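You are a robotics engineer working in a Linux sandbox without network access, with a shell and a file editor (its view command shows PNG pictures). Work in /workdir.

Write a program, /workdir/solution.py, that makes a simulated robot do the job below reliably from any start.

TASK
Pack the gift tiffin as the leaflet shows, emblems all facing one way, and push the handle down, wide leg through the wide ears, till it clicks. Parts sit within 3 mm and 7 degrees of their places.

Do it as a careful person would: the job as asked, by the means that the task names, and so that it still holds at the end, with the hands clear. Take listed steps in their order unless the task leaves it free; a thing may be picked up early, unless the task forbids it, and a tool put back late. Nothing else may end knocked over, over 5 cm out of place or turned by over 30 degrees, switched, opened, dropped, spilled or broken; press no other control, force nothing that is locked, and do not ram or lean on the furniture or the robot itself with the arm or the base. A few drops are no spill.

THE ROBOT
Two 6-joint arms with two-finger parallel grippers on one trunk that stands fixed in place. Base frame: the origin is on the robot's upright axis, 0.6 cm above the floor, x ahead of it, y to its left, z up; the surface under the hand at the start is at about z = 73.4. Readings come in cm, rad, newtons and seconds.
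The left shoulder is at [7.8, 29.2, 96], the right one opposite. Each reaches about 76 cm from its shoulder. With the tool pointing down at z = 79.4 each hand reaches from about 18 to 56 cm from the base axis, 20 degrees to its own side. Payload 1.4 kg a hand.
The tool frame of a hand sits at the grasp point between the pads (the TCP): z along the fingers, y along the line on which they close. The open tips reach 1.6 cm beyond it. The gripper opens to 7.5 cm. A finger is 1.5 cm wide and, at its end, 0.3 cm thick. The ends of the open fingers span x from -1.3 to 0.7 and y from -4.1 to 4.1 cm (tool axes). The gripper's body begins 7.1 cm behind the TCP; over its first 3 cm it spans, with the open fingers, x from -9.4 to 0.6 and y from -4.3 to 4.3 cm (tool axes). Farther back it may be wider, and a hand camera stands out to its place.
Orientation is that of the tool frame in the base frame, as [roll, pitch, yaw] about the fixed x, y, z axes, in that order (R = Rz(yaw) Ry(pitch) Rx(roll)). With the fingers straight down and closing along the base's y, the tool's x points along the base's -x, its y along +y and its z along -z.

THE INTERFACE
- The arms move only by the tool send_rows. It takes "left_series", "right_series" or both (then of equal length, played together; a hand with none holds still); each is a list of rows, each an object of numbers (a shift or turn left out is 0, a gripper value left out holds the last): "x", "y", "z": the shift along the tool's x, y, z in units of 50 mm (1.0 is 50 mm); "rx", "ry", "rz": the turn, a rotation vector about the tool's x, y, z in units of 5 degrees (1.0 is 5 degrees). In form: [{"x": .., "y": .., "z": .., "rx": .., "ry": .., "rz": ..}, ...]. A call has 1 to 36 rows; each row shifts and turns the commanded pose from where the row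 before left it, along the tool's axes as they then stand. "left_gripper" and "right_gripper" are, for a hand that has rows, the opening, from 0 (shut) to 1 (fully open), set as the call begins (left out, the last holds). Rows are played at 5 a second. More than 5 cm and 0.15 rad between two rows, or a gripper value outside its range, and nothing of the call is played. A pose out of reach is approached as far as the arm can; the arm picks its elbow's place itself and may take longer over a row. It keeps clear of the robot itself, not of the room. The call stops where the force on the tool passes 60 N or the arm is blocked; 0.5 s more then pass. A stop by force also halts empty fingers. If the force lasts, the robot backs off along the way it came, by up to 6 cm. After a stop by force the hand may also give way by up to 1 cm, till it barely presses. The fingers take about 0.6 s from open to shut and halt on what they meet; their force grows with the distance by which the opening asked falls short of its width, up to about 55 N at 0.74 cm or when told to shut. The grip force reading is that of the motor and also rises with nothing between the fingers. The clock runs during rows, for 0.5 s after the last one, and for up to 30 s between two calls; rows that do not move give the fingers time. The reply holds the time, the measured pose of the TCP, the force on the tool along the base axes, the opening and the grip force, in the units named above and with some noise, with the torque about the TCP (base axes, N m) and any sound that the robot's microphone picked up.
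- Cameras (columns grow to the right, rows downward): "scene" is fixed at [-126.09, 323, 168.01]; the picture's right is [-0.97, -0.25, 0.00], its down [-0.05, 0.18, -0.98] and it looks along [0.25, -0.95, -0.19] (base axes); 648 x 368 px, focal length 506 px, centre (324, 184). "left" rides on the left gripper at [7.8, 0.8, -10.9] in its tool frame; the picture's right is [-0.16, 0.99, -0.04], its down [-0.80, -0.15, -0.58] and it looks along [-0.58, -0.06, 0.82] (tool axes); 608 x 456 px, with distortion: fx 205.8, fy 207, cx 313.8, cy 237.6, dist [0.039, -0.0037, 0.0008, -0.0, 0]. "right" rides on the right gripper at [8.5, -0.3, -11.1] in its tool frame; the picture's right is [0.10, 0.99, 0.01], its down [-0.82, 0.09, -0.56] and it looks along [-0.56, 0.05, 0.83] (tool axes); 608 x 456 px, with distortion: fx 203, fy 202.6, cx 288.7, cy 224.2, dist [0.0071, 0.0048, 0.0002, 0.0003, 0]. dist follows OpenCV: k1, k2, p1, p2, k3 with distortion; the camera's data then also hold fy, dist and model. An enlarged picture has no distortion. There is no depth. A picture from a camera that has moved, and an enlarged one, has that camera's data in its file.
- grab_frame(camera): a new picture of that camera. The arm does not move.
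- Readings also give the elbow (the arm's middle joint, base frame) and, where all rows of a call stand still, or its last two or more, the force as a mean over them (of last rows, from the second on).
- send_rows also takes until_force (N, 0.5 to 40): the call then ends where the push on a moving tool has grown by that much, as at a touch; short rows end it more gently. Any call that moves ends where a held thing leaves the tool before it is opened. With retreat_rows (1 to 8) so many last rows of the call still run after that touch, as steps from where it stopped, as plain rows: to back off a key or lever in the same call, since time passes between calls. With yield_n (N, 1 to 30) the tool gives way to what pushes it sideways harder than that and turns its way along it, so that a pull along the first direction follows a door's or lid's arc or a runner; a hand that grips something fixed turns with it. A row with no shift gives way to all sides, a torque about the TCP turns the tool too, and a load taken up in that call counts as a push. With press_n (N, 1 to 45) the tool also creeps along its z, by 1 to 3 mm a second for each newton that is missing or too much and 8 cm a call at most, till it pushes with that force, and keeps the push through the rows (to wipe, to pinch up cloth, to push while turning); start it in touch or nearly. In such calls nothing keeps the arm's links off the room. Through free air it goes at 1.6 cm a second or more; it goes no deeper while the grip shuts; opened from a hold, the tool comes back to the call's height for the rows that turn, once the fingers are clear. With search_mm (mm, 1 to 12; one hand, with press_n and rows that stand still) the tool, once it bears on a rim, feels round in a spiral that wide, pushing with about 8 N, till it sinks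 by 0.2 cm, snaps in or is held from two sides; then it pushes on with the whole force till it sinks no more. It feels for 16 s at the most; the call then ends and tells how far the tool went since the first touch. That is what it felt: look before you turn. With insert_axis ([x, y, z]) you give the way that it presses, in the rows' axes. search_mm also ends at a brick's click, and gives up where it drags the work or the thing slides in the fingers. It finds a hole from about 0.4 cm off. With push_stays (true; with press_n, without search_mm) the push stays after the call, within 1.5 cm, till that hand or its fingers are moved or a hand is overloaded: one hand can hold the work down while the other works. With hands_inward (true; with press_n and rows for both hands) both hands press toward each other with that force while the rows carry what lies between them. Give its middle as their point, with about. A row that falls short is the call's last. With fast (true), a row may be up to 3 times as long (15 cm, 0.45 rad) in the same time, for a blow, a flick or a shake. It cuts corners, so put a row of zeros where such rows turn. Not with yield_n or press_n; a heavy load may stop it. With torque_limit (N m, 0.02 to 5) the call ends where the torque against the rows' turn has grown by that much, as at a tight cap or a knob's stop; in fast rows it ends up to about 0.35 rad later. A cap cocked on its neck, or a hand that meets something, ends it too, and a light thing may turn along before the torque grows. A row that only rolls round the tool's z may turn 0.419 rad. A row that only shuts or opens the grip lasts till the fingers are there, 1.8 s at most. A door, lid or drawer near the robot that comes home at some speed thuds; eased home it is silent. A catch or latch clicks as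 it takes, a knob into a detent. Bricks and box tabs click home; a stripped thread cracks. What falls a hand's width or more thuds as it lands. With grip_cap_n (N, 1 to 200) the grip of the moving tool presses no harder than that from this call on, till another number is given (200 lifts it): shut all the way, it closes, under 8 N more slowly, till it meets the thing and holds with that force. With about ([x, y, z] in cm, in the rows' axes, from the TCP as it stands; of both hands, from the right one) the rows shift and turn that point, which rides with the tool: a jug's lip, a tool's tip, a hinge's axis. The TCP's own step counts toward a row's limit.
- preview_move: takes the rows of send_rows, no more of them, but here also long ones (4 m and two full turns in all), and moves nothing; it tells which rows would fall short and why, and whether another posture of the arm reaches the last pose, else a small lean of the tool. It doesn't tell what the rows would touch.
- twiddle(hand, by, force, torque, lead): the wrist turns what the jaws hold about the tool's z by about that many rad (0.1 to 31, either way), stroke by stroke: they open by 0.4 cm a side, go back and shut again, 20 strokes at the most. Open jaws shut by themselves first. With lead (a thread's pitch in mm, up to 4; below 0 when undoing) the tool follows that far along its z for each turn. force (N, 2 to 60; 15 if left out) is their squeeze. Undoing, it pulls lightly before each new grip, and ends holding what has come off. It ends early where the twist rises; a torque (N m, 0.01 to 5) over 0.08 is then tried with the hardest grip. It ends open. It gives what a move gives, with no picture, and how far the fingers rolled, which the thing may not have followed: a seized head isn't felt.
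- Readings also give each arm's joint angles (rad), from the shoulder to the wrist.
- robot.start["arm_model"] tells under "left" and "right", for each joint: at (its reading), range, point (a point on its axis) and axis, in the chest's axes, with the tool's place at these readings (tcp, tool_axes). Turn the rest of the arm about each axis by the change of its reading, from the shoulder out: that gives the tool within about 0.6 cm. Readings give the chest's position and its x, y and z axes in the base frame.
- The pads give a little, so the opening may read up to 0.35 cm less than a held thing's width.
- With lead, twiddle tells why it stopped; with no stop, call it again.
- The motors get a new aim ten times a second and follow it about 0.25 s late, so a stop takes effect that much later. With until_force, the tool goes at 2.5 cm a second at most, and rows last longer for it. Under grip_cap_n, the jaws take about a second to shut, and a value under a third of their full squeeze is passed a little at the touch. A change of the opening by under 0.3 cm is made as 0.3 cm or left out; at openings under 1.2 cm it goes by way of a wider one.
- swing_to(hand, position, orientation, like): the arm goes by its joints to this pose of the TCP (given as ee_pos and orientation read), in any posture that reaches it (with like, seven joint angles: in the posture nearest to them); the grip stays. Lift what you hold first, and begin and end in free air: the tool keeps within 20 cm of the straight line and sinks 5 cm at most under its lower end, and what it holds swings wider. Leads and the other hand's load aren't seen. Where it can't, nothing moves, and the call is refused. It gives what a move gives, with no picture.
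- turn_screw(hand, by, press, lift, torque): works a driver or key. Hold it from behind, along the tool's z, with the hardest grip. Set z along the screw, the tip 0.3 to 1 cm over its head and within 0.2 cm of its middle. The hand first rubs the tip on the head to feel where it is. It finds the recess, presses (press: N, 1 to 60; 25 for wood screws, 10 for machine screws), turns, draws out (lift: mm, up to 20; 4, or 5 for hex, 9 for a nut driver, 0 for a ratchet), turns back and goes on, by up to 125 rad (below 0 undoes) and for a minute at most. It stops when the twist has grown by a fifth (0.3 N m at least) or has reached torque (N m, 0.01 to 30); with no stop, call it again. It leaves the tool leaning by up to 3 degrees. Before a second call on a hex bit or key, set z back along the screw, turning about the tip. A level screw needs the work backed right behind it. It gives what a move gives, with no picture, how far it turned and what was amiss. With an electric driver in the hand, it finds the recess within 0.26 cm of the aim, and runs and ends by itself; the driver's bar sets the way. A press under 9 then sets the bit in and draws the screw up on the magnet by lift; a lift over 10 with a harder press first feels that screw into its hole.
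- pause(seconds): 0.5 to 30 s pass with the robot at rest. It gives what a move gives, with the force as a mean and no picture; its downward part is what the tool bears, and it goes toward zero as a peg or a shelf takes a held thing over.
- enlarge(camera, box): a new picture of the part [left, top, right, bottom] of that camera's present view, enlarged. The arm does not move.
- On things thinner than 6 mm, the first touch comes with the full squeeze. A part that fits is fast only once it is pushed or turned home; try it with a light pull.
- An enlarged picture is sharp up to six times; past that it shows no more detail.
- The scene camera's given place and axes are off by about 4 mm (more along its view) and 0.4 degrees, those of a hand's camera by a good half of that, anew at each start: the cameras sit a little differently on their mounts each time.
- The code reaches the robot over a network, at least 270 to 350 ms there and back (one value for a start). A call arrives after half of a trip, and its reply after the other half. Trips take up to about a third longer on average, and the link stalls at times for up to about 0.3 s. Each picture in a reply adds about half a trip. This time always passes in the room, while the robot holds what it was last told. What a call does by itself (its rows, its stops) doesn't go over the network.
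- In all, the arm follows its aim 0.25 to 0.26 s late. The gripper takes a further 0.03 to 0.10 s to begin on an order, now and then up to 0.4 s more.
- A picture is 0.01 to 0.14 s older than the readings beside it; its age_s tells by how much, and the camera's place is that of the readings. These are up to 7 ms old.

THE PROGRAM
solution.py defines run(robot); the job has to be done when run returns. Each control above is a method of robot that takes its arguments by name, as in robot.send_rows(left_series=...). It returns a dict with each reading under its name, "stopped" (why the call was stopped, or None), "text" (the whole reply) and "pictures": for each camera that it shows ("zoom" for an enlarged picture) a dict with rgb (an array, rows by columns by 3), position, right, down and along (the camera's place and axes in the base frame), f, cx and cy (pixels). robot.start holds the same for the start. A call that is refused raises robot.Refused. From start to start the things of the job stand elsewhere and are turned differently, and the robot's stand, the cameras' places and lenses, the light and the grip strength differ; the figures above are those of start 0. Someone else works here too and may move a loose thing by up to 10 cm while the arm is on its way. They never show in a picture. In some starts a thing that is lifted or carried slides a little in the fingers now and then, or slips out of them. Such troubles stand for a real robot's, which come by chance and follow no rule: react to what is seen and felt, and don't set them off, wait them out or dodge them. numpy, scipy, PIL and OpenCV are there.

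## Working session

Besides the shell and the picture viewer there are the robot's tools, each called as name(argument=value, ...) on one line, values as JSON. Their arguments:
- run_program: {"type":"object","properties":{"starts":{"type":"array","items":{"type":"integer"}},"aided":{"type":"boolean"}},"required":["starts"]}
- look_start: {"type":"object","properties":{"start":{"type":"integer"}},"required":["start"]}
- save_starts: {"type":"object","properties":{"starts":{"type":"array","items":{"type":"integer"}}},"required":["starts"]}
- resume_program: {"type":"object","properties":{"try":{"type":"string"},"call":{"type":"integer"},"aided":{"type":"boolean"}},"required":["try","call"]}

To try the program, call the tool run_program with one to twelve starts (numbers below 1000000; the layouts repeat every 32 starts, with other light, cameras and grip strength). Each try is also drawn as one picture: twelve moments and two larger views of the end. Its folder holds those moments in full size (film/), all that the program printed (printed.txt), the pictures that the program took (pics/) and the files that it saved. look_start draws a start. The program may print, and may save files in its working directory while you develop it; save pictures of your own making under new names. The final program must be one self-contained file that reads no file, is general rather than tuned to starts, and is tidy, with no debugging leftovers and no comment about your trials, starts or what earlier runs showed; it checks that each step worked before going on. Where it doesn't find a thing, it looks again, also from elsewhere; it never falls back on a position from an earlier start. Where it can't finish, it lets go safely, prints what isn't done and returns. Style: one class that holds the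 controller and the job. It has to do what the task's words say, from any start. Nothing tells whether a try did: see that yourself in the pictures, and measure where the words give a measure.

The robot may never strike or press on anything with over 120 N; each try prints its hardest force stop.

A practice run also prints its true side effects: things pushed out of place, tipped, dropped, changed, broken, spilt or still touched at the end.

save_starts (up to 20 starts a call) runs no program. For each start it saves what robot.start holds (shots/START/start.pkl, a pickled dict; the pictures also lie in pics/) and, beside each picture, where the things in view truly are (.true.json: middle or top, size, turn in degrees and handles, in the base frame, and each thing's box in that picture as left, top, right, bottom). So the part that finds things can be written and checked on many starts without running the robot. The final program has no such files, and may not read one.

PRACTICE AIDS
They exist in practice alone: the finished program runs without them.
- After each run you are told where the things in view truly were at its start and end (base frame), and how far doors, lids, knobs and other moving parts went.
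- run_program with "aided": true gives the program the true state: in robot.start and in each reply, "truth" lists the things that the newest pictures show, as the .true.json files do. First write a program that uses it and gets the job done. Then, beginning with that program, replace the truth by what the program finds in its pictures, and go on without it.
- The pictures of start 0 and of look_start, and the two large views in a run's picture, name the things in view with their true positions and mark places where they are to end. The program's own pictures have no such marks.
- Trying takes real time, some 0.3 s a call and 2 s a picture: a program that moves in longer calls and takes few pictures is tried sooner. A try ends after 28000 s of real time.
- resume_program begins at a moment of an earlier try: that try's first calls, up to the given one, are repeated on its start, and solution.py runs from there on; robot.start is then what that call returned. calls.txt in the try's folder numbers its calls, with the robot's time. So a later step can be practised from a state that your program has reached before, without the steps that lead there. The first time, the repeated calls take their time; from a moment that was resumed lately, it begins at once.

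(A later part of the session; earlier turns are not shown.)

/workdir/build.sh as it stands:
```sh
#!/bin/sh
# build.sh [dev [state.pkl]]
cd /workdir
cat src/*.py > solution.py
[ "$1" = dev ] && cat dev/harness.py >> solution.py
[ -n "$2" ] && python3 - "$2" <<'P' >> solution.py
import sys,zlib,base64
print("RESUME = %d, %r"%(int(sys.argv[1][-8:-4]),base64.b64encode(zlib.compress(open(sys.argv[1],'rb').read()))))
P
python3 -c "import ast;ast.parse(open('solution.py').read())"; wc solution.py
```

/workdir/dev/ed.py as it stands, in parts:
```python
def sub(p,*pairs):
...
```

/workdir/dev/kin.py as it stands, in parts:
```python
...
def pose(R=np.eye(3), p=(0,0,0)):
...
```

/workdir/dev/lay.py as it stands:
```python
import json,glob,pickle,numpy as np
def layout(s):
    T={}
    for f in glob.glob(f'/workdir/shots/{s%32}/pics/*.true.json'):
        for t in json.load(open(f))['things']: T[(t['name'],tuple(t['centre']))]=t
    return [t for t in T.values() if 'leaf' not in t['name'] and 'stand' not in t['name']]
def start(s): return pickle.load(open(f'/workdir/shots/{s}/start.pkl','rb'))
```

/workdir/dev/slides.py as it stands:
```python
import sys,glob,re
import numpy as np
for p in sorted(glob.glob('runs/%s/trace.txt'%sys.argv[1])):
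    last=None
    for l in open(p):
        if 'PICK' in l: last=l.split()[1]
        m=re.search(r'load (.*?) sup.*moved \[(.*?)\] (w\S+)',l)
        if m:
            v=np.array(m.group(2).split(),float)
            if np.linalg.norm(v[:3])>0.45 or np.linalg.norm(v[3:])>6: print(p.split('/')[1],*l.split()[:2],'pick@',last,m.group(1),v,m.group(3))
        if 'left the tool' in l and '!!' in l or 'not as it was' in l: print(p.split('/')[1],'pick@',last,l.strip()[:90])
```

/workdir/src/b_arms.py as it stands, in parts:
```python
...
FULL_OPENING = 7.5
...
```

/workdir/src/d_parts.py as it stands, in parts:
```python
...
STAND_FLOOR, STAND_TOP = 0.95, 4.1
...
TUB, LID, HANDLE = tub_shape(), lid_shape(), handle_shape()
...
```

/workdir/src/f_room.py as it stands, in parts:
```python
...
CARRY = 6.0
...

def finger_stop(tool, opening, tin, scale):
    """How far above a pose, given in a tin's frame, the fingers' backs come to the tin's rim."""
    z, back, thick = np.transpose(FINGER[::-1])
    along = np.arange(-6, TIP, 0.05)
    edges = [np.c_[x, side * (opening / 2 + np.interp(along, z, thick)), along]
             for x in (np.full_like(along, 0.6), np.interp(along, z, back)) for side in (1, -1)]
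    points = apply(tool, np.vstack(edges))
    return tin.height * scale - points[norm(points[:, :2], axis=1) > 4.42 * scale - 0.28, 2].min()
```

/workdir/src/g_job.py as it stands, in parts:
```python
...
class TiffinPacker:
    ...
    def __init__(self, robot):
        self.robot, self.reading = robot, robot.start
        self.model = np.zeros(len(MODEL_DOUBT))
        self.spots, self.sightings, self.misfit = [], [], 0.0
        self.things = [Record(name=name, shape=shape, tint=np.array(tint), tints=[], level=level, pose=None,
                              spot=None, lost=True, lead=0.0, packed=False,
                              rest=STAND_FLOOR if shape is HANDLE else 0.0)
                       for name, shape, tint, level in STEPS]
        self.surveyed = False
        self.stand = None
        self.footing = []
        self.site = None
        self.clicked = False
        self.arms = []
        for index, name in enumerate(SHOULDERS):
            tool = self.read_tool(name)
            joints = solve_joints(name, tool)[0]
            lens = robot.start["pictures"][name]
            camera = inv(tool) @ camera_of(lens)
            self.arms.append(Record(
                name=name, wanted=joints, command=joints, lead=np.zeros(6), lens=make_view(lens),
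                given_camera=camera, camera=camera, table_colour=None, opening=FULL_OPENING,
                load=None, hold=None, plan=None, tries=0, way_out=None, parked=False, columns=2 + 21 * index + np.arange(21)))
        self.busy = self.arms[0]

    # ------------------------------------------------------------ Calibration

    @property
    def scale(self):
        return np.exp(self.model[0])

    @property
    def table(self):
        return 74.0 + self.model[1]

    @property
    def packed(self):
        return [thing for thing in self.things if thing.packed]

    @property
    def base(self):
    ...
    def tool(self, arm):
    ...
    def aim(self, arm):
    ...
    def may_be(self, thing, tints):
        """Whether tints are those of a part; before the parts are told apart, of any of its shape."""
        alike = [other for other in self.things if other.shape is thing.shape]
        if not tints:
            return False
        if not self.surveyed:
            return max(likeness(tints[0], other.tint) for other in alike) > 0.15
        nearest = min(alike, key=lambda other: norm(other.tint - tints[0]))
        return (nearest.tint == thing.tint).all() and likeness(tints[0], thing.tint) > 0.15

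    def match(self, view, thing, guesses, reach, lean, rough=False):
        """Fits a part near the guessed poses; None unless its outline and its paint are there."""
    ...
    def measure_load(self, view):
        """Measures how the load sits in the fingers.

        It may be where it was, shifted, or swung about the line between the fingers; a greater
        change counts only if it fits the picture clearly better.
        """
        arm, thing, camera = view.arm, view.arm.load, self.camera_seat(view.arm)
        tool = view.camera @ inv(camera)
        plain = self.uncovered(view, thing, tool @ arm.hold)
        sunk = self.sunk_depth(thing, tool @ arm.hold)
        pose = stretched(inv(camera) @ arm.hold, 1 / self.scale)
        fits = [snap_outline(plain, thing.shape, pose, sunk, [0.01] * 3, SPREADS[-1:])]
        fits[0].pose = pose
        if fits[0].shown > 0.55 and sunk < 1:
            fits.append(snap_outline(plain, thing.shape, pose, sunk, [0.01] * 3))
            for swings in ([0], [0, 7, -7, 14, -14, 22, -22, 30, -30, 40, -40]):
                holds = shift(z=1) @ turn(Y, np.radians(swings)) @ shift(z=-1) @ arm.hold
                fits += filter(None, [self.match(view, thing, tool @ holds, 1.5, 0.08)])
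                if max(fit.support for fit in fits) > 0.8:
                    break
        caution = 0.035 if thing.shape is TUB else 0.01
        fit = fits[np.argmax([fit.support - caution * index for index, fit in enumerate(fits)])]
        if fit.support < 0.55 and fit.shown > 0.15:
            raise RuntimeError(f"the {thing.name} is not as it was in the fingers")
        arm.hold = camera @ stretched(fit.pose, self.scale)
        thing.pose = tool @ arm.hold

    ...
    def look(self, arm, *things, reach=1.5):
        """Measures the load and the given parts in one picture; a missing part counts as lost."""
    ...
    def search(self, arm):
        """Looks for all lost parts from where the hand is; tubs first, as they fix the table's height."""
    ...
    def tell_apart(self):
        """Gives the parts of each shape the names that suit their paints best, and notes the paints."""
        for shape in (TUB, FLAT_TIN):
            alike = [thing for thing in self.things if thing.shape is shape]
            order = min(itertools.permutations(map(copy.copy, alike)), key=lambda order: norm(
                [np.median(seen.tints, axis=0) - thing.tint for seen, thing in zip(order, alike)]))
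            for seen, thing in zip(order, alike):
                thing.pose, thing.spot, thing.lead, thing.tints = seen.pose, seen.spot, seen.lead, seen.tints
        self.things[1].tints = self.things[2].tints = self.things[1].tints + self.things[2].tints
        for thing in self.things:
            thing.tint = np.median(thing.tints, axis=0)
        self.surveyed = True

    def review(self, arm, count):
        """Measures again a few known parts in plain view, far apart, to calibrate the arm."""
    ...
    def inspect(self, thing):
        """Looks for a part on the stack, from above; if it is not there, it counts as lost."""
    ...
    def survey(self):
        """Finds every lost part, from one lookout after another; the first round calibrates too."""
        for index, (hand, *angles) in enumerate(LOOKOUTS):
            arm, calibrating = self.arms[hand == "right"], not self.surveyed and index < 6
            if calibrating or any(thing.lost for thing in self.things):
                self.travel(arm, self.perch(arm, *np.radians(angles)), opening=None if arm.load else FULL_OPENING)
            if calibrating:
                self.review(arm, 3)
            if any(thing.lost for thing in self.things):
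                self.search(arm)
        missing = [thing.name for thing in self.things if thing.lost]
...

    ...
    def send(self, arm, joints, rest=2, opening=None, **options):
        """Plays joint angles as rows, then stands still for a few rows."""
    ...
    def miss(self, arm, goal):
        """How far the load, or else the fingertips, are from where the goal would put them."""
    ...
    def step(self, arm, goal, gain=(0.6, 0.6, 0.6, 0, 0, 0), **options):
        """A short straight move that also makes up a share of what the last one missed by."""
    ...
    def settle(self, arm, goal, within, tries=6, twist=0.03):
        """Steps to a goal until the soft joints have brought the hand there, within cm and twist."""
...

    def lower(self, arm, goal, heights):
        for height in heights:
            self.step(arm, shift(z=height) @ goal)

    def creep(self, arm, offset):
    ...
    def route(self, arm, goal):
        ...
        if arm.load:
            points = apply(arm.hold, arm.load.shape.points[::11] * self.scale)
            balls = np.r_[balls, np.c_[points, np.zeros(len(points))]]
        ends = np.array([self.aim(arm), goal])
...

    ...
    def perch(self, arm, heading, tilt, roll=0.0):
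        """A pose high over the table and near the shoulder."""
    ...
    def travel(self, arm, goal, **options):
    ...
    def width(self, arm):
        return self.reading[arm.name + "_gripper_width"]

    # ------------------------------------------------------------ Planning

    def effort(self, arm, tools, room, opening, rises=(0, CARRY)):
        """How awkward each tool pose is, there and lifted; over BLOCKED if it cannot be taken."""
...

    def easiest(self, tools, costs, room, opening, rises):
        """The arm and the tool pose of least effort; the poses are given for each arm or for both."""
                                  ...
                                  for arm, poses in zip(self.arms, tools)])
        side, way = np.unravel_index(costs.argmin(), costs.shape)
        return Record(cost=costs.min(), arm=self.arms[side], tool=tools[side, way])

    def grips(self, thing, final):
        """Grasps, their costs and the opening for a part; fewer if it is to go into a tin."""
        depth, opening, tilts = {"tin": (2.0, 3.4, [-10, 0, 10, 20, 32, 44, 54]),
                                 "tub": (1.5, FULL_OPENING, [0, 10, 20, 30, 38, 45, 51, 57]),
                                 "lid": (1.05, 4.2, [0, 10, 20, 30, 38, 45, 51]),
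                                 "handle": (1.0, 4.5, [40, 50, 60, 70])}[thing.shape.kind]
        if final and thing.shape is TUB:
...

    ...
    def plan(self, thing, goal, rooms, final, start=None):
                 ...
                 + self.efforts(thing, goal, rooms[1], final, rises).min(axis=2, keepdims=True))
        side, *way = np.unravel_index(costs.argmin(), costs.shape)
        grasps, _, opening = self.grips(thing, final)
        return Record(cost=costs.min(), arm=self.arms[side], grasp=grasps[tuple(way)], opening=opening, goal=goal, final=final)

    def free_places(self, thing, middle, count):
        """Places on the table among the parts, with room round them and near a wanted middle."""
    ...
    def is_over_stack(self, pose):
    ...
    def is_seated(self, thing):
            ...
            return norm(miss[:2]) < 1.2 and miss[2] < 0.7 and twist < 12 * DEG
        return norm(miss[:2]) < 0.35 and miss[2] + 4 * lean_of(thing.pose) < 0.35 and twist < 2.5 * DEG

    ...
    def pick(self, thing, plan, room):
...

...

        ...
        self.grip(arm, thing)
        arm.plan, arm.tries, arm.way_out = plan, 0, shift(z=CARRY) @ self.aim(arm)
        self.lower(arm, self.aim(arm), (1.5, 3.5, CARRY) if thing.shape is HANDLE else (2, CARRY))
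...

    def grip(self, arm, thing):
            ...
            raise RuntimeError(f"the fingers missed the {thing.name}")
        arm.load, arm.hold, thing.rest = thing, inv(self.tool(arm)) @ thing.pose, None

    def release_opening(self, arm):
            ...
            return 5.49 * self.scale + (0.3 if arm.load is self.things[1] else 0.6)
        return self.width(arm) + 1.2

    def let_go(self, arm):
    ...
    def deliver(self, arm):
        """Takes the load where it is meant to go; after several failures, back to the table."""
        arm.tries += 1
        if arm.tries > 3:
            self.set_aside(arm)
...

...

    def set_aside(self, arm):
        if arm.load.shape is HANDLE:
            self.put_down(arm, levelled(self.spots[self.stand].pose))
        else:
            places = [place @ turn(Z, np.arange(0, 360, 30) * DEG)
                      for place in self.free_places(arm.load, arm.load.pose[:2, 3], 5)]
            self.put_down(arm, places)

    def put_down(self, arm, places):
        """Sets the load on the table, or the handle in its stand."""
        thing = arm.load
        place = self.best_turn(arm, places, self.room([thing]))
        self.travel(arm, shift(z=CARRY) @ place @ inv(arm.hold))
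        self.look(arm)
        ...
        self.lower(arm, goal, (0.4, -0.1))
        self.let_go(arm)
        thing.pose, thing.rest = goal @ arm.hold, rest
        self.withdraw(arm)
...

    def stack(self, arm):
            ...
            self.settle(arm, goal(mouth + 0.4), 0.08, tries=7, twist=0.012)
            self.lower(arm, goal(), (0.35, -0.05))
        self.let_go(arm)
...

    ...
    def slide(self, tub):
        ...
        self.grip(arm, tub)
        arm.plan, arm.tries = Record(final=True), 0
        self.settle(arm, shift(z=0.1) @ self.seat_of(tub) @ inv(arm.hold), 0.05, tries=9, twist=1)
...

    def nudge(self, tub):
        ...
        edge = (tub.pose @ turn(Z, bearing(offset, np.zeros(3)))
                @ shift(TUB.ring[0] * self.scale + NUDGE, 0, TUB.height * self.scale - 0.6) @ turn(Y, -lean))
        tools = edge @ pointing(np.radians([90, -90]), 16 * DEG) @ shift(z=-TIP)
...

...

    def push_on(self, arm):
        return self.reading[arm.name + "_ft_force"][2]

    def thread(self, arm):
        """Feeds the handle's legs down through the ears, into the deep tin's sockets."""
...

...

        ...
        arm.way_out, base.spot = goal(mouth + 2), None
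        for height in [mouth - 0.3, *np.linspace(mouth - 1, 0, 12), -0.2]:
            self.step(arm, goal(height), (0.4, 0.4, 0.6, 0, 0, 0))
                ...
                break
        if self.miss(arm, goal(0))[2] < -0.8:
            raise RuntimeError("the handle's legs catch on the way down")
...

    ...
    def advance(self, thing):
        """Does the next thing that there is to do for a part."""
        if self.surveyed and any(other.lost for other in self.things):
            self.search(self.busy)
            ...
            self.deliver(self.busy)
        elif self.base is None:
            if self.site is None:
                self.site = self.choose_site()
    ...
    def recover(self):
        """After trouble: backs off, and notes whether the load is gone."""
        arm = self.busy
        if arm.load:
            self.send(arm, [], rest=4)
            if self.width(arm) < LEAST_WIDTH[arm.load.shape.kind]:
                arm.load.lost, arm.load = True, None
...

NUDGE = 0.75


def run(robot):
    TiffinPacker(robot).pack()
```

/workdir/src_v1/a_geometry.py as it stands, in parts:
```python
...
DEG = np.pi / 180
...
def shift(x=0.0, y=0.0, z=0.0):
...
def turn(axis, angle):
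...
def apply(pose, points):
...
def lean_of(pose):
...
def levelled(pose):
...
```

```bash
cd /workdir && cat > /tmp/e.py <<'E'
import sys; sys.path.insert(0,'dev')
from ed import sub
sub('g',
'''        self.clicked = False
        self.arms = []''','''        self.clicked = False
        self.setbacks = 0
        self.arms = []''',
'''                load=None, hold=None, plan=None, tries=0, way_out=None, parked=False, columns=2 + 21 * index + np.arange(21)))''',
'''                load=None, hold=None, loose=False, origin=None, plan=None, tries=0, way_out=None,
                parked=False, columns=2 + 21 * index + np.arange(21)))''',
'''    @property
    def base(self):''','''    @property
    def missing(self):
        return [thing.name for thing in self.things if thing.lost]

    @property
    def base(self):''',
'''                holds = shift(z=1) @ turn(Y, np.radians(swings)) @ shift(z=-1) @ arm.hold
                fits += filter(None, [self.match(view, thing, tool @ holds, 1.5, 0.08)])''',
'''                fits += filter(None, [self.match(view, thing, tool @ swung(arm.hold, swings), 1.5, 0.08)])''',
'''        if fit.support < 0.55 and fit.shown > 0.15:
            raise''','''        if fit.support < 0.55 and fit.shown > 0.15:
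            arm.loose = True
            raise''',
('''            if calibrating or any(thing.lost''','''        if not self.surveyed:
            self.tell_apart()'''),
'''            if calibrating or self.missing:
                self.travel(arm, self.perch(arm, *np.radians(angles)), opening=FULL_OPENING)
            if calibrating:
                self.review(arm, 3)
            if self.missing:
                self.search(arm)
        if self.missing:
            raise RuntimeError("not found: " + ", ".join(self.missing))
''',
'''    def lower(self, arm, goal, heights):
        for height in heights:
            self.step(arm, shift(z=height) @ goal)
''','''    def lower(self, arm, goal, heights, limit=np.inf, gain=0.6):
        """Steps to heights above a goal, or until the push on the hand has grown by a limit."""
        pushes = []
        for height in heights:
            self.step(arm, shift(z=height) @ goal, (gain, gain, 0.6, 0, 0, 0))
            pushes.append(self.push_on(arm))
            if pushes[-1] > np.clip(pushes[0], 2, 6) + limit:
                return
''',
'''            points = apply(arm.hold, arm.load.shape.points[::11] * self.scale)
''','''            holds = swung(arm.hold, [0, 40, -40] if arm.loose else [0])
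            points = np.vstack(apply(shift(z=2 * arm.loose) @ holds, arm.load.shape.points[::11] * self.scale))
''',
'''        return self.reading[arm.name + "_gripper_width"]
''','''        return self.reading[arm.name + "_gripper_width"]

    def push_on(self, arm):
        return self.reading[arm.name + "_ft_force"][2]
''',
'''    def push_on(self, arm):
        return self.reading[arm.name + "_ft_force"][2]

    def thread''','''    def thread''',
'''{"tin": (2.0, 3.4,''','''{"tin": (2.2, 3.4,''',
'''"lid": (1.05, 4.2''','''"lid": (1.15, 4.2''',
'''"handle": (1.0, 4.5''','''"handle": (1.3, 4.5''',
'''        side, *way = np.unravel_index(costs.argmin(), costs.shape)
        grasps, _''','''        costs += self.variety(costs.shape)
        side, *way = np.unravel_index(costs.argmin(), costs.shape)
        grasps, _''',
'''        side, way = np.unravel_index(costs.argmin(), costs.shape)
        return Record(cost=costs.min(), arm=self.arms[side], tool''','''        costs += self.variety(costs.shape)
        side, way = np.unravel_index(costs.argmin(), costs.shape)
        return Record(cost=costs.min(), arm=self.arms[side], tool''',
'''    def easiest(self''','''    def variety(self, size):
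        """Costs that grow with the setbacks, so that what keeps failing is tried in other ways."""
        return np.random.default_rng(self.setbacks).random(size) * np.clip(2 * self.setbacks - 2, 0, 8)

    def easiest(self''',
'''        return norm(miss[:2]) < 0.35 and miss[2] + 4 * lean_of(thing.pose) < 0.35 and twist < 2.5 * DEG''',
'''        level = lean_of(thing.pose) < 2.3 * DEG or miss[2] + 4 * lean_of(thing.pose) < 0.3
        return norm(miss[:2]) < 0.45 and miss[2] < 0.6 and level and twist < 2.5 * DEG''',
'''        arm.load, arm.hold, thing.rest = thing, inv(self.tool(arm)) @ thing.pose, None
''','''        arm.load, arm.hold, arm.loose, arm.tries = thing, inv(self.tool(arm)) @ thing.pose, False, 0
        arm.origin, thing.rest = levelled(thing.pose), None
''',
'''        arm.plan, arm.tries, arm.way_out = plan, 0, shift(z=CARRY) @ self.aim(arm)''',
'''        arm.plan, arm.way_out = plan, shift(z=CARRY) @ self.aim(arm)''',
'''        arm.plan, arm.tries = Record(final=True), 0''','''        arm.plan = Record(final=True)''',
'''        return self.width(arm) + 1.2
''','''        return self.width(arm) + (0.9 if arm.load.shape is HANDLE else 1.2)
''',
'''        if arm.tries > 3:''','''        if arm.tries > 3 or arm.loose or self.missing:''',
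'''"""Takes the load where it is meant to go; after several failures, back to the table."""''',
'''"""Takes the load where it is meant to go, or back to the table where that is not safe."""''',
('''    def set_aside(self''','''    def put_down'''),
'''    def set_aside(self, arm):
        """Puts the load back where it stood if it is still above there, or else at a free place."""
        thing, places = arm.load, arm.origin
        if thing.shape is HANDLE:
            places = levelled(self.spots[self.stand].pose)
        elif self.is_over_stack(arm.origin) or norm((thing.pose - arm.origin)[:2, 3]) > 3:
            places = [place @ turn(Z, np.arange(0, 360, 30) * DEG)
                      for place in self.free_places(thing, thing.pose[:2, 3], 5)]
        self.put_down(arm, places)

''',
('''        self.travel(arm, shift(z=CARRY) @ place @ inv(arm.hold))''','''        self.let_go(arm)
        thing.pose, thing.rest = goal'''),
'''        self.travel(arm, shift(z=CARRY + 3 * arm.loose) @ place @ inv(arm.hold))
        if not arm.loose:
            self.look(arm)
        rest, mouth = (STAND_FLOOR, STAND_TOP - 0.3) if thing.shape is HANDLE else (0.0, 1.5)
        goal = shift(z=self.table + rest * self.scale - place[2, 3]) @ place @ inv(arm.hold)
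        if arm.loose:
            self.lower(arm, goal, np.arange(CARRY + 1, 0, -0.5), 6)
        else:
            self.settle(arm, shift(z=mouth) @ goal, 0.15, tries=5)
            self.lower(arm, goal, [*np.arange(0.4, mouth - 0.5, 0.9)[::-1], -0.1], 7)
''',
'''            self.lower(arm, goal(), (0.35, -0.05))''',
'''            self.lower(arm, goal(), (0.35, -0.05, -0.3, -0.55)[:4 if thing.shape is LID else 2], 8)''',
('''        for height in [mouth - 0.3''','''        if self.miss(arm, goal(0))[2] < -0.8'''),
'''        self.lower(arm, goal(0), [mouth - 0.3, *np.linspace(mouth - 1, 0, 12), -0.2], 7, gain=0.4)
''',
('''        if self.surveyed and any(other.lost''','''        elif self.base is None:'''),
'''        if self.surveyed and self.missing:
            self.search(self.busy)
        if self.busy.load:
            self.deliver(self.busy)
            return
        if thing.lost and self.base and not self.base.lost:
            self.inspect(thing)
        self.survey()
''',
'''        elif self.base is None:
            if self.site is None''','''        if self.base is None:
            if self.site is None''',
'''        arm = self.busy
        if arm.load:
            self.send(arm, [], rest=4)''','''        arm = self.busy
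        self.setbacks += 1
        if arm.load:
            self.send(arm, [], rest=4)''',
'''        for thing in self.things:
            for _ in range(14):''','''        for thing in self.things:
            self.setbacks = 0
            for _ in range(16):''',
'''self.scale + NUDGE, 0''','''self.scale + 0.75, 0''',
'''NUDGE = 0.75


''','',
)
sub('f','''def finger_stop(''','''def swung(hold, degrees):
    """A held part's poses in the tool's frame, swung about the line between the fingertips."""
    return shift(z=1) @ turn(Y, np.radians(degrees)) @ shift(z=-1) @ hold


def finger_stop(''')
E
python3 /tmp/e.py && ./build.sh dev && sed -n '/def put_down/,/def stack/p' src/g_job.py; sed -n '/def survey/,/Moving/p' src/g_job.py; cat dev/ed.py; cat dev/simplan.py | head -70
```

```text
 1835 11060 93246 solution.py
    def put_down(self, arm, places):
        """Sets the load on the table, or the handle in its stand."""
        thing = arm.load
        place = self.best_turn(arm, places, self.room([thing]))
        self.travel(arm, shift(z=CARRY + 3 * arm.loose) @ place @ inv(arm.hold))
        if not arm.loose:
            self.look(arm)
        rest, mouth = (STAND_FLOOR, STAND_TOP - 0.3) if thing.shape is HANDLE else (0.0, 1.5)
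        goal = shift(z=self.table + rest * self.scale - place[2, 3]) @ place @ inv(arm.hold)
        if arm.loose:
            self.lower(arm, goal, np.arange(CARRY + 1, 0, -0.5), 6)
        else:
            self.settle(arm, shift(z=mouth) @ goal, 0.15, tries=5)
            self.lower(arm, goal, [*np.arange(0.4, mouth - 0.5, 0.9)[::-1], -0.1], 7)
        self.let_go(arm)
        thing.pose, thing.rest = goal @ arm.hold, rest
        self.withdraw(arm)
        self.look(arm, thing)

    def stack(self, arm):
    def survey(self):
        """Finds every lost part, from one lookout after another; the first round calibrates too."""
        for index, (hand, *angles) in enumerate(LOOKOUTS):
            arm, calibrating = self.arms[hand == "right"], not self.surveyed and index < 6
            if calibrating or self.missing:
                self.travel(arm, self.perch(arm, *np.radians(angles)), opening=FULL_OPENING)
            if calibrating:
                self.review(arm, 3)
            if self.missing:
                self.search(arm)
        if self.missing:
            raise RuntimeError("not found: " + ", ".join(self.missing))
        if not self.surveyed:
            self.tell_apart()

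    # ------------------------------------------------------------ Moving
def sub(p,*pairs):
    import glob
    p=glob.glob('/workdir/src/'+p+'*.py')[0] if len(p)==1 else '/workdir/'+p
    s=open(p).read()
    for a,b in zip(pairs[::2],pairs[1::2]):
        if isinstance(a,tuple):
            assert s.count(a[0])==1,(a,s.count(a[0]))
            i=s.index(a[0]);j=s.index(a[1],i+1) if a[1] else len(s);s=s[:i]+b+s[j:]
        else:
            assert s.count(a)==1,(a,s.count(a));s=s.replace(a,b)
    open(p,'w').write(s)
"""ideal kinematic run of the planner over the layouts"""
from lib import *
from lay import *
from multiprocessing import Pool
import traceback
cv2.setNumThreads(1)
KEY=['deep','choco','choco','yellow','cheese','red','jam','lid','handle']
class Sim(TiffinPacker):
    def __init__(s,n,jit=0):
        s.n=n;s.t=0;s.log=[];rng=np.random.default_rng(n);r=start(n%32);TiffinPacker.__init__(s,Record(start=r,send_rows=s.rows,Refused=KeyError));s.reading=dict(r);L=layout(n)
        if sum('choco' in t['name'] for t in L)<2: t=dict([t for t in L if 'choco' in t['name']][0]);t['centre']=[t['centre'][0]+1,-33,0];L.append(t)
        s.model[0]=np.log([t for t in L if 'handle' in t['name']][0]['size'][2]/16.45);s.model[1]=min(t['foot_top_z'][0] for t in L)-74
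        s.L=[]
        for k in KEY:
            t=[t for t in L if k in t['name']][0];L.remove(t);s.L.append(true_pose(t))
        if n>=32:
            for a in s.arms:s.model[a.columns[:6]]=rng.normal(size=6)*np.array(ARM_DOUBT[:6])*.8
            for k in (0,3,5): s.L[k]=s.L[k]@turn(Z,rng.uniform(0,6.3))
    def seat_camera(s,arm): pass
    def recover(s): raise ZeroDivisionError
    def measure_tub(s,*a): return True
    def measure(s,*a): return True
    def picture(s,*a): pass
    def plan_view(s,*a):
        p=TiffinPacker.plan_view(s,*a);t=180-lean_of(p.tool)/DEG
        if p.cost>5 and a[1]<.3: s.log.append('V%.0f/%.0f'%(p.cost,t))
        return p
    def survey(s,first=False):
        if s.surveyed: return
        s.surveyed=True
        for i,(th,P) in enumerate(zip(s.things,s.L)):
            th.pose=P;th.lost=False;th.lead=50;s.spots.append(Record(pose=P));s.footing.append(i)
        s.stand=8
    def look(s,*a,**k): s.t+=.5
    def rows(s,**k):
        for a in s.arms:
            if a.name+'_series' in k:
                R=k[a.name+'_series'];s.t+=.85+.2*len(R)
                for r in R: assert norm([r.get(c,0) for c in 'xyz'])<.99 and norm([r.get('r'+c,0) for c in 'xyz'])*5*DEG<.149,r
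                T=joint_frames(a.name,a.command)[-1];s.reading[a.name+'_ee_pos']=T[:3,3];s.reading[a.name+'_orientation']=Rotation.from_matrix(T[:3,:3]).as_euler('xyz')
                if a.name+'_gripper' in k: s.reading[a.name+'_gripper_width']=max(k[a.name+'_gripper']*7.5,getattr(s,'w',0))
        return {**s.reading,'stopped':None,'text':'heard: snap' if s.things[7].packed else '','heard':'snap' if s.things[7].packed else ''}
    def pick(s,thing,plan,room):
        s.w={'tin':.35,'tub':5.3,'lid':2,'handle':1.9}[thing.shape.kind];T=thing.pose@plan.grasp
        s.log.append('%s:%s%.0f/%.0f'%(thing.name[:3],plan.arm.name[0],plan.cost,180-lean_of(T)/DEG)+('p%.0f'%(np.arcsin(plan.grasp[0,2])/DEG) if thing.shape is HANDLE else ''));TiffinPacker.pick(s,thing,plan,room)
    def press(s,h):
        p=s.plan_press(h.pose,s.room([h]));s.log.append('P%s%.0f'%(p.arm.name[0],180-lean_of(p.tool)/DEG));TiffinPacker.press(s,h)
    def choose_site(s):
        S=TiffinPacker.choose_site(s);s.log.append('(%.0f,%.0f,%.0f)'%(*S[:2,3],yaw_of(S)/DEG));return S
def one(n):
    import io,contextlib
    s=Sim(n);t0=time.time();e='';buf=io.StringIO()
    with contextlib.redirect_stdout(buf):
        try:s.pack()
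        except RuntimeError as x:e='!! '+str(x)+' '+traceback.format_exc().split('in ')[-2][:12].split()[0]
        except ZeroDivisionError:e='!!'
        except Exception:e='EXC '+repr(sys.exc_info()[1])[:80]+str([f.lineno for f in traceback.extract_tb(sys.exc_info()[2])])
    return '%d %ds %dc '%(n,s.t,time.time()-t0)+' '.join(s.log)+' '+e+' '.join(l for l in buf.getvalue().split('\n') if 'Trouble' in l or 'Not done' in l)[:300]
if __name__=='__main__':
    for l in Pool(2).imap(one,eval(sys.argv[1])):print(l,flush=True)
```

```bash
cd /workdir && export OMP_NUM_THREADS=1 OPENBLAS_NUM_THREADS=1 && cd dev && python3 simplan.py "range(32,38)" | cut -c1-220
```

```text
32 508s 15c (42,13,-145) dee:l2/20 fir:r5/20 fir:l2/14 sec:r2/28 yel:l4/20 che:l2/28 red:l2/20 jam:l2/20 lid:l2/20 han:l3/60p-0 Pl10 
33 524s 15c (34,11,-64) dee:l1/20 fir:l2/14 sec:l2/20 yel:l2/20 che:r2/20 red:l4/20 jam:l8/45 jam:l2/20 lid:l2/20 han:r2/50p-0 Pl10 
34 482s 13c (35,4,170) dee:l1/20 fir:r2/14 sec:l2/20 yel:l2/20 che:l3/12 red:l2/20 jam:l3/12 lid:l2/20 han:l3/50p-0 Pl10 
35 462s 11c (38,11,-68) dee:l2/20 fir:l2/14 sec:l2/28 yel:l2/20 che:l2/20 red:l4/20 jam:l2/20 lid:l2/20 han:r3/50p-0 Pl10 
36 443s 10c (37,39,-104) dee:l2/20 fir:l2/14 sec:l2/20 yel:l3/10 che:l2/20 red:l2/20 jam:l2/28 lid:l2/20 han:l4/60p-0 Pl10 
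37 541s 15c (34,16,-87) dee:l3/10 fir:r5/20 fir:l2/14 sec:r2/28 yel:l2/20 che:r2/28 red:l2/20 jam:l2/12 lid:l2/20 han:l3/60p0 Pl10 
```

run_program(starts=[6,7,9,10,12,13,14,15], aided=true)

```text
start 6: the program ran to its end; ended at 715 s after 325 calls; force stops 0; side effects: none; picture: runs/023_start6/film.png
truly, at the start (base frame, cm): deep tiffin tin middle [53.8, 19.7, 77.5], turned -120.0 degrees; choco cookie tub middle [48.7, 2.2, 75.2], turned 20.0 degrees; choco cookie tub middle [39.7, -25.9, 75.2], turned -2.0 degrees; yellow tiffin tin middle [59.0, 36.6, 76.1], turned 0.0 degrees; cheese cookie tub middle [35.2, 4.7, 75.2], turned 11.0 degrees; red tiffin tin middle [47.1, 53.7, 76.1], turned 96.0 degrees; jam cookie tub middle [64.5, -15.7, 75.2], turned 168.0 degrees; tiffin lid middle [40.9, 25.9, 75.1], turned 166.0 degrees; tiffin handle middle [46.8, -14.1, 83.2], turned -127.0 degrees; handle stand middle [47.0, -14.3, 75.7], turned -127.0 degrees
truly, at the end (base frame, cm): deep tiffin tin middle [37.5, -5.1, 77.5], turned -80.0 degrees; choco cookie tub middle [37.6, -5.2, 75.7], turned -4.0 degrees; choco cookie tub middle [37.6, -5.2, 78.9], turned -21.0 degrees; yellow tiffin tin middle [37.5, -5.2, 83.3], turned -81.0 degrees; cheese cookie tub middle [37.6, -5.3, 83.2], turned 35.0 degrees; red tiffin tin middle [37.4, -5.3, 87.8], turned -82.0 degrees; jam cookie tub middle [37.4, -5.2, 87.7], turned -167.0 degrees; tiffin lid middle [37.3, -5.4, 91.2], turned 114.0 degrees; tiffin handle middle [37.5, -5.2, 87.8], turned -82.0 degrees
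FOUND dee[52 20]-120/19 fir[47 2] sec[38 -26] yel[57 37]0/39 che[33 5] red[45 54]96/30 jam[63 -16] lid[39 26] han[45 -14]-127/15 calls 40 mf 44/21
The tiffin is packed.

start 7: the program ran to its end; ended at 892 s after 416 calls; force stops 0; side effects: none; picture: runs/023_start7/film.png
truly, at the start (base frame, cm): deep tiffin tin middle [28.2, 13.9, 78.1], turned -134.0 degrees; choco cookie tub middle [51.6, 8.7, 75.8], turned 18.0 degrees; choco cookie tub middle [70.4, 10.3, 75.8], turned 48.0 degrees; yellow tiffin tin middle [46.6, 22.9, 76.7], turned 27.0 degrees; cheese cookie tub middle [29.6, -24.0, 75.8], turned 66.0 degrees; red tiffin tin middle [31.9, 52.6, 76.7], turned -53.0 degrees; jam cookie tub middle [40.5, 3.6, 75.8], turned -99.0 degrees; tiffin lid middle [22.0, 35.4, 75.7], turned 55.0 degrees; tiffin handle middle [42.8, -18.0, 83.7], turned -105.0 degrees; handle stand middle [43.1, -18.1, 76.3], turned -105.0 degrees
truly, at the end (base frame, cm): deep tiffin tin middle [27.1, 1.2, 78.1], turned -65.0 degrees; choco cookie tub middle [27.2, 1.1, 79.5], turned -4.0 degrees; yellow tiffin tin middle [27.1, 1.1, 83.9], turned -65.0 degrees; red tiffin tin middle [27.1, 1.1, 88.3], turned -64.0 degrees; jam cookie tub middle [27.2, 1.0, 88.2], turned -122.0 degrees; tiffin lid middle [27.1, 1.0, 91.8], turned 31.0 degrees; tiffin handle middle [27.1, 1.2, 88.4], turned -64.0 degrees; handle stand middle [43.1, -18.0, 76.3], turned -105.0 degrees
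FOUND dee[28 14]-133/1 fir[70 10] sec[51 8] yel[46 22]27/42 che[30 -25] red[32 52]-53/52 jam[40 3] lid[22 35] han[43 -19]-105/109 calls 35 mf 38/18
Trouble: a pose is out of the left hand's reach
Trouble: a pose is out of the left hand's reach
Trouble: the jam tub is not where it was
Trouble: the lid is not where it was
Trouble: the lid is not where it was
Trouble: the lid is not where it was
Trouble: the lid is not where it was
Trouble: the lid is not where it was
Trouble: the red tin is not where it was
The tiffin is packed.

start 9: the program ran to its end; ended at 711 s after 330 calls; force stops 0; side effects: none; picture: runs/023_start9/film.png
truly, at the start (base frame, cm): deep tiffin tin middle [57.0, 16.8, 78.5], turned 86.0 degrees; choco cookie tub middle [38.9, -8.7, 76.2], turned -90.0 degrees; choco cookie tub middle [55.0, -7.8, 76.2], turned -151.0 degrees; yellow tiffin tin middle [36.6, 32.3, 77.1], turned -69.0 degrees; cheese cookie tub middle [42.5, 5.3, 76.2], turned -75.0 degrees; red tiffin tin middle [33.9, 54.2, 77.1], turned 68.0 degrees; jam cookie tub middle [36.5, 15.7, 76.2], turned -23.0 degrees; tiffin lid middle [49.0, 48.4, 76.2], turned -148.0 degrees; tiffin handle middle [68.7, -7.7, 83.9], turned -100.0 degrees
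truly, at the end (base frame, cm): deep tiffin tin middle [47.2, 19.1, 78.5], turned -39.0 degrees; choco cookie tub middle [47.3, 19.1, 76.7], turned -59.0 degrees; choco cookie tub middle [47.2, 19.1, 79.8], turned -120.0 degrees; yellow tiffin tin middle [47.1, 19.0, 84.0], turned -39.0 degrees; cheese cookie tub middle [47.2, 19.0, 84.0], turned 5.0 degrees; red tiffin tin middle [47.1, 19.0, 88.3], turned -39.0 degrees; jam cookie tub middle [47.2, 19.0, 88.2], turned -62.0 degrees; tiffin lid middle [47.1, 18.9, 91.7], turned 174.0 degrees; tiffin handle middle [47.2, 19.1, 88.3], turned -39.0 degrees
FOUND dee[57 17]86/30 fir[39 -8] sec[54 -8] yel[36 33]-69/39 che[42 6] red[34 55]68/44 jam[36 16] lid[49 49] han[69 -8]-99/92 calls 35 mf 40/21
Trouble: the cheese tub is not where it was
The tiffin is packed.

start 10: the program ran to its end; ended at 1319 s after 597 calls; force stops 0; side effects: none; picture: runs/023_start10/film.png
truly, at the start (base frame, cm): deep tiffin tin middle [53.8, 29.7, 77.3], turned -133.0 degrees; choco cookie tub middle [47.7, -12.6, 75.1], turned -177.0 degrees; choco cookie tub middle [38.7, 7.9, 75.1], turned -177.0 degrees; yellow tiffin tin middle [35.0, 50.5, 76.0], turned 119.0 degrees; cheese cookie tub middle [49.9, -1.7, 75.1], turned 107.0 degrees; red tiffin tin middle [48.2, 55.9, 76.0], turned 79.0 degrees; jam cookie tub middle [52.5, -26.5, 75.1], turned 134.0 degrees; tiffin lid middle [35.6, 68.5, 75.0], turned -125.0 degrees; tiffin handle middle [67.7, 7.8, 82.8], turned -44.0 degrees
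truly, at the end (base frame, cm): deep tiffin tin middle [38.3, 20.6, 77.3], turned -30.0 degrees; choco cookie tub middle [38.3, 20.6, 75.6], turned -143.0 degrees; choco cookie tub middle [38.2, 20.6, 78.7], turned -165.0 degrees; yellow tiffin tin middle [38.3, 20.7, 83.0], turned -31.0 degrees; cheese cookie tub middle [38.2, 20.7, 82.9], turned 119.0 degrees; red tiffin tin middle [39.6, 7.1, 76.0], turned -41.0 degrees; jam cookie tub middle [39.5, 7.1, 75.9], turned -172.0 degrees; tiffin lid middle [39.6, 7.1, 79.3], turned 145.0 degrees; tiffin handle middle [67.7, 7.8, 82.8], turned -44.0 degrees
FOUND dee[52 30]-133/27 fir[46 -13] sec[37 8] yel[33 51]119/47 che[48 -2] red[46 56]79/40 jam[51 -26] lid[34 69] han[66 8]-43/127 calls 30 mf 34/17
Trouble: the red tin is not where it was
Trouble: the lid is not where it was
Trouble: not found: red tin, lid
Trouble: not found: red tin, lid
Trouble: not found: red tin, lid
Trouble: not found: red tin, lid
Trouble: not found: red tin, lid
Trouble: not found: red tin, lid
Trouble: not found: red tin, lid

start 12: the program ran to its end; ended at 776 s after 357 calls; force stops 0; side effects: none; picture: runs/023_start12/film.png
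truly, at the start (base frame, cm): deep tiffin tin middle [46.7, 20.2, 78.0], turned -179.0 degrees; choco cookie tub middle [29.5, 21.9, 75.7], turned 61.0 degrees; choco cookie tub middle [37.1, -19.0, 75.7], turned -58.0 degrees; yellow tiffin tin middle [32.4, 63.9, 76.6], turned 79.0 degrees; cheese cookie tub middle [37.9, 8.6, 75.7], turned -53.0 degrees; red tiffin tin middle [22.8, 44.2, 76.6], turned 162.0 degrees; jam cookie tub middle [30.0, 10.4, 75.7], turned 159.0 degrees; tiffin lid middle [40.2, 37.1, 75.7], turned 7.0 degrees; tiffin handle middle [52.9, -0.3, 83.4], turned -58.0 degrees; handle stand middle [52.7, -0.5, 76.2], turned -58.0 degrees
truly, at the end (base frame, cm): deep tiffin tin middle [34.2, -4.2, 78.0], turned 8.0 degrees; choco cookie tub middle [34.3, -4.0, 76.2], turned 56.0 degrees; choco cookie tub middle [34.0, -4.3, 79.3], turned -30.0 degrees; yellow tiffin tin middle [34.3, -4.1, 83.6], turned 9.0 degrees; cheese cookie tub middle [34.3, -4.2, 83.5], turned -68.0 degrees; red tiffin tin middle [34.3, -4.0, 87.9], turned 9.0 degrees; jam cookie tub middle [34.4, -4.0, 87.8], turned 143.0 degrees; tiffin lid middle [34.3, -4.0, 91.2], turned -56.0 degrees; tiffin handle middle [34.2, -4.2, 87.9], turned 9.0 degrees; leaflet middle [57.8, 66.8, 86.5], turned -87.0 degrees
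FOUND dee[46 19]-180/43 fir[29 21] sec[36 -20] yel[33 64]78/47 che[37 8] red[23 44]161/10 jam[30 10] lid[40 37] han[52 -1]-59/121 calls 40 mf 51/21
The tiffin is packed.

start 13: the program ran to its end; ended at 610 s after 294 calls; force stops 0; side effects: none; picture: runs/023_start13/film.png
truly, at the start (base frame, cm): deep tiffin tin middle [40.1, 30.0, 78.4], turned 24.0 degrees; choco cookie tub middle [51.8, 9.8, 76.3], turned 180.0 degrees; choco cookie tub middle [52.4, 18.1, 76.3], turned 157.0 degrees; yellow tiffin tin middle [36.7, 59.9, 77.1], turned 89.0 degrees; cheese cookie tub middle [30.2, -5.2, 76.3], turned 132.0 degrees; red tiffin tin middle [32.0, 17.0, 77.1], turned -99.0 degrees; jam cookie tub middle [41.8, 3.0, 76.3], turned -140.0 degrees; tiffin lid middle [26.6, 47.6, 76.2], turned 24.0 degrees; tiffin handle middle [61.3, -1.5, 83.8], turned -101.0 degrees; handle stand middle [61.6, -1.6, 76.7], turned -101.0 degrees
truly, at the end (base frame, cm): deep tiffin tin middle [40.4, 35.3, 78.4], turned -27.0 degrees; choco cookie tub middle [40.5, 35.7, 76.7], turned -157.0 degrees; yellow tiffin tin middle [40.3, 35.3, 84.0], turned -27.0 degrees; cheese cookie tub middle [40.3, 35.3, 83.9], turned -158.0 degrees; red tiffin tin middle [40.3, 35.2, 88.1], turned -29.0 degrees; jam cookie tub middle [40.3, 35.2, 88.0], turned -93.0 degrees; tiffin lid middle [40.3, 35.2, 91.4], turned -33.0 degrees; tiffin handle middle [40.4, 35.3, 88.2], turned -28.0 degrees; leaflet middle [63.3, 52.1, 88.1], turned -94.0 degrees
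FOUND dee[40 31]24/43 fir[52 19] sec[51 10] yel[36 61]89/37 che[30 -5] red[32 17]-97/13 jam[41 3] lid[26 48] han[61 -1]-100/40 calls 32 mf 52/19
The tiffin is packed.

start 14: the program ran to its end; ended at 616 s after 278 calls; force stops 0; side effects: none; picture: runs/023_start14/film.png
truly, at the start (base frame, cm): deep tiffin tin middle [38.2, 32.5, 77.5], turned 22.0 degrees; choco cookie tub middle [21.4, 16.0, 75.3], turned 13.0 degrees; choco cookie tub middle [35.5, 13.8, 75.3], turned 67.0 degrees; yellow tiffin tin middle [22.0, 72.6, 76.2], turned 178.0 degrees; cheese cookie tub middle [24.5, 30.8, 75.3], turned -102.0 degrees; red tiffin tin middle [16.6, 56.3, 76.2], turned 170.0 degrees; jam cookie tub middle [37.2, -6.8, 75.3], turned 45.0 degrees; tiffin lid middle [36.7, 51.5, 75.2], turned -91.0 degrees; tiffin handle middle [62.2, 14.0, 83.0], turned -126.0 degrees
truly, at the end (base frame, cm): deep tiffin tin middle [40.7, 26.4, 77.5], turned -126.0 degrees; choco cookie tub middle [21.4, 16.0, 75.3], turned 13.0 degrees; choco cookie tub middle [40.7, 26.4, 75.8], turned 110.0 degrees; yellow tiffin tin middle [22.0, 72.6, 76.2], turned 178.0 degrees; cheese cookie tub middle [24.5, 30.8, 75.3], turned -102.0 degrees; red tiffin tin middle [16.6, 56.3, 76.2], turned 170.0 degrees; jam cookie tub middle [37.2, -6.8, 75.3], turned 45.0 degrees; tiffin lid middle [36.7, 51.5, 75.2], turned -91.0 degrees; tiffin handle middle [62.2, 14.0, 83.0], turned -126.0 degrees; handle stand middle [62.5, 13.9, 75.8], turned -126.0 degrees
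FOUND dee[37 33]23/46 fir[34 14] sec[21 16] yel[21 72]179/58 che[23 31] red[15 56]171/31 jam[36 -6] lid[35 51] han[61 14]-126/117 calls 42 mf 64/18
Trouble: the second choco tub is not where it was
Trouble: the second choco tub is not where it was
Trouble: the second choco tub is not where it was
Trouble: the second choco tub is not where it was
Trouble: the second choco tub is not where it was
Trouble: the second choco tub is not where it was
Trouble: the second choco tub is not where it was
Trouble: the second choco tub is not where it was
Trouble: the second choco tub is not where it was

start 15: the program ran to its end; ended at 659 s after 320 calls; force stops 0; side effects: none; picture: runs/023_start15/film.png
truly, at the start (base frame, cm): deep tiffin tin middle [48.7, 40.5, 77.1], turned -167.0 degrees; choco cookie tub middle [51.4, 18.0, 74.9], turned -59.0 degrees; choco cookie tub middle [40.8, -3.2, 74.9], turned -147.0 degrees; yellow tiffin tin middle [27.1, 48.2, 75.7], turned -54.0 degrees; cheese cookie tub middle [65.9, 21.4, 74.9], turned 167.0 degrees; red tiffin tin middle [35.4, 25.2, 75.7], turned 105.0 degrees; jam cookie tub middle [37.8, 4.9, 74.9], turned -173.0 degrees; tiffin lid middle [41.6, 65.2, 74.8], turned 75.0 degrees; tiffin handle middle [53.6, 0.7, 82.4], turned -98.0 degrees; handle stand middle [53.9, 0.6, 75.4], turned -98.0 degrees
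truly, at the end (base frame, cm): deep tiffin tin middle [42.7, 38.6, 77.1], turned -107.0 degrees; choco cookie tub middle [42.7, 38.7, 78.4], turned -25.0 degrees; choco cookie tub middle [42.8, 38.6, 75.4], turned -70.0 degrees; yellow tiffin tin middle [42.7, 38.6, 82.6], turned -107.0 degrees; cheese cookie tub middle [42.7, 38.6, 82.5], turned -160.0 degrees; red tiffin tin middle [42.8, 38.5, 86.8], turned -107.0 degrees; jam cookie tub middle [42.8, 38.5, 86.7], turned -112.0 degrees; tiffin lid middle [42.8, 38.5, 90.1], turned 49.0 degrees; tiffin handle middle [42.7, 38.6, 86.8], turned -106.0 degrees
FOUND dee[48 41]-166/42 fir[40 -3] sec[50 18] yel[26 48]-54/54 che[65 22] red[35 25]105/42 jam[37 5] lid[40 65] han[53 1]-97/91 calls 37 mf 38/19
The tiffin is packed.
```

```bash
cd /workdir && cat > dev/sum.sh <<'E'
#!/bin/sh
# sum.sh RUNGLOB [pattern]
for d in runs/$1; do echo "== $d"; grep "${2:-SEATED\|RAISE\|!!\|NUDGE\|SLIDE\|SET_ASIDE}" $d/trace.txt | grep -v "heard: snap" | sed 's/  */ /g; s/ yaw [^ ]* lean 0.0 / /; s/choco //' | cut -c1-${W:-120}; done
E
chmod +x dev/sum.sh; dev/sum.sh "023_start1[2345]"; python3 dev/slides.py "023*"
```

```text
== runs/023_start12
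 91 196 SEATED first tub [-0.01 0.04 0.00] TRUE[0.0 0.0] dz0.1 y48 t0
 123 262 SEATED second tub [-0.17 -0.05 0.00] TRUE[-0.1 0.0] dz0.0 y-39 t0
 152 329 SEATED yellow tin [-0.10 0.05 0.08] yaw 0.8 lean 0.8 TRUE[-0.1 0.0] dz0.0 y1 t0
 180 387 SEATED cheese tub [0.04 -0.03 0.00] TRUE[0.1 0.0] dz0.0 y-77 t0
 210 464 SEATED red tin [-0.00 -0.10 0.07] yaw -0.1 lean 0.5 TRUE[0.0 -0.1] dz0.0 y0 t0
 249 549 SEATED jam tub [0.04 0.03 0.00] TRUE[0.0 0.0] dz-0.1 y134 t0
 281 618 UNSEATED lid [0.18 -0.47 0.14] yaw -70.0 lean 0.6 TRUE[-0.1 -0.1] dz-0.1 y-65 t0
 306 673 SEATED lid [0.33 0.30 0.18] yaw -70.0 lean 0.6 TRUE[0.0 0.1] dz-0.1 y-65 t0
 345 747 SEATED handle [-0.01 0.01 -0.16] yaw -0.1 lean 0.8 TRUE[0.0 0.0] dz-0.1 y0 t0
== runs/023_start13
 79 166 SEATED first tub [0.01 0.08 0.00] TRUE[0.0 0.1] dz0.1 y-130 t0
 114 233 SEATED second tub [0.02 0.08 0.00] TRUE[0.0 0.1] dz0.1 y-111 t0
 139 289 SEATED yellow tin [-0.02 0.07 0.01] yaw -0.0 lean 0.4 TRUE[0.0 0.1] dz0.1 y-1 t0
 168 349 SEATED cheese tub [-0.00 -0.03 0.00] TRUE[-0.1 -0.1] dz-0.0 y-130 t0
 191 399 SEATED red tin [-0.02 -0.17 -0.03] yaw -1.2 lean 0.3 TRUE[0.0 -0.1] dz0.0 y-2 t0
 219 456 SEATED jam tub [-0.01 0.02 0.00] TRUE[0.0 0.0] dz-0.0 y-64 t0
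 246 514 SEATED lid [-0.03 -0.01 0.16] yaw -30.0 lean 0.2 TRUE[0.0 0.0] dz-0.1 y-5 t0
 283 585 SEATED handle [0.07 -0.09 -0.10] yaw 0.1 lean 0.4 TRUE[0.2 0.1] dz-0.1 y0 t0
== runs/023_start14
 99 192 SEATED first tub [-0.02 -0.03 0.00] TRUE[0.0 0.0] dz0.1 y236 t0
 101 198 RAISE in look the second tub is not where it was 
 121 247 RAISE in look the second tub is not where it was 
 143 298 RAISE in look the second tub is not where it was 
 167 349 RAISE in look the second tub is not where it was 
 189 404 RAISE in look the second tub is not where it was 
 210 458 RAISE in look the second tub is not where it was 
 234 510 RAISE in look the second tub is not where it was 
 255 564 RAISE in look the second tub is not where it was 
 278 615 RAISE in look the second tub is not where it was 
== runs/023_start15
 92 193 SEATED first tub [0.01 -0.03 0.00] TRUE[0.0 -0.1] dz-0.0 y38 t0
 122 250 SEATED second tub [0.03 0.09 0.00] TRUE[0.0 0.0] dz0.0 y82 t0
 146 304 SEATED yellow tin [0.11 0.11 -0.01] yaw 0.2 lean 0.4 TRUE[0.0 0.0] dz-0.0 y0 t0
 177 367 SEATED cheese tub [-0.01 0.01 0.00] TRUE[0.0 0.0] dz0.1 y-53 t0
 207 431 SEATED red tin [0.04 0.05 -0.02] yaw -0.0 lean 0.7 TRUE[0.0 -0.1] dz0.0 y0 t0
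 235 493 SEATED jam tub [-0.05 -0.01 0.00] TRUE[0.0 0.0] dz0.1 y-5 t0
 267 557 SEATED lid [0.03 0.13 0.17] yaw 80.0 lean 0.5 TRUE[0.0 0.0] dz0.0 y156 t0
 304 626 SEATED handle [-0.28 -0.03 -0.04] yaw 0.9 lean 0.6 TRUE[-0.1 0.0] dz-0.1 y1 t0
023_start12 75 165 pick@ 134 first choco tub [ 0.08  0.01  0.67 -0.36  0.19  0.09] w5.27
023_start14 59 116 pick@ 61 deep tin [ 0.59 -0.06 -0.09  0.5   4.43  0.02] w0.43
023_start7 74 171 pick@ 121 first choco tub [-0.55 -0.2   0.9   0.03 -0.62 -0.04] w5.55
023_start9 101 222 pick@ 179 second choco tub [ 0.08 -0.03  0.51  0.01 -0.01 -0.  ] w5.28
023_start9 121 267 pick@ 234 second choco tub [ 0.18 -0.05  0.6  -0.31 -1.04  0.11] w5.25
023_start9 123 271 pick@ 234 second choco tub [ 0.21 -0.    0.52 -0.27  0.91  0.09] w5.22
```

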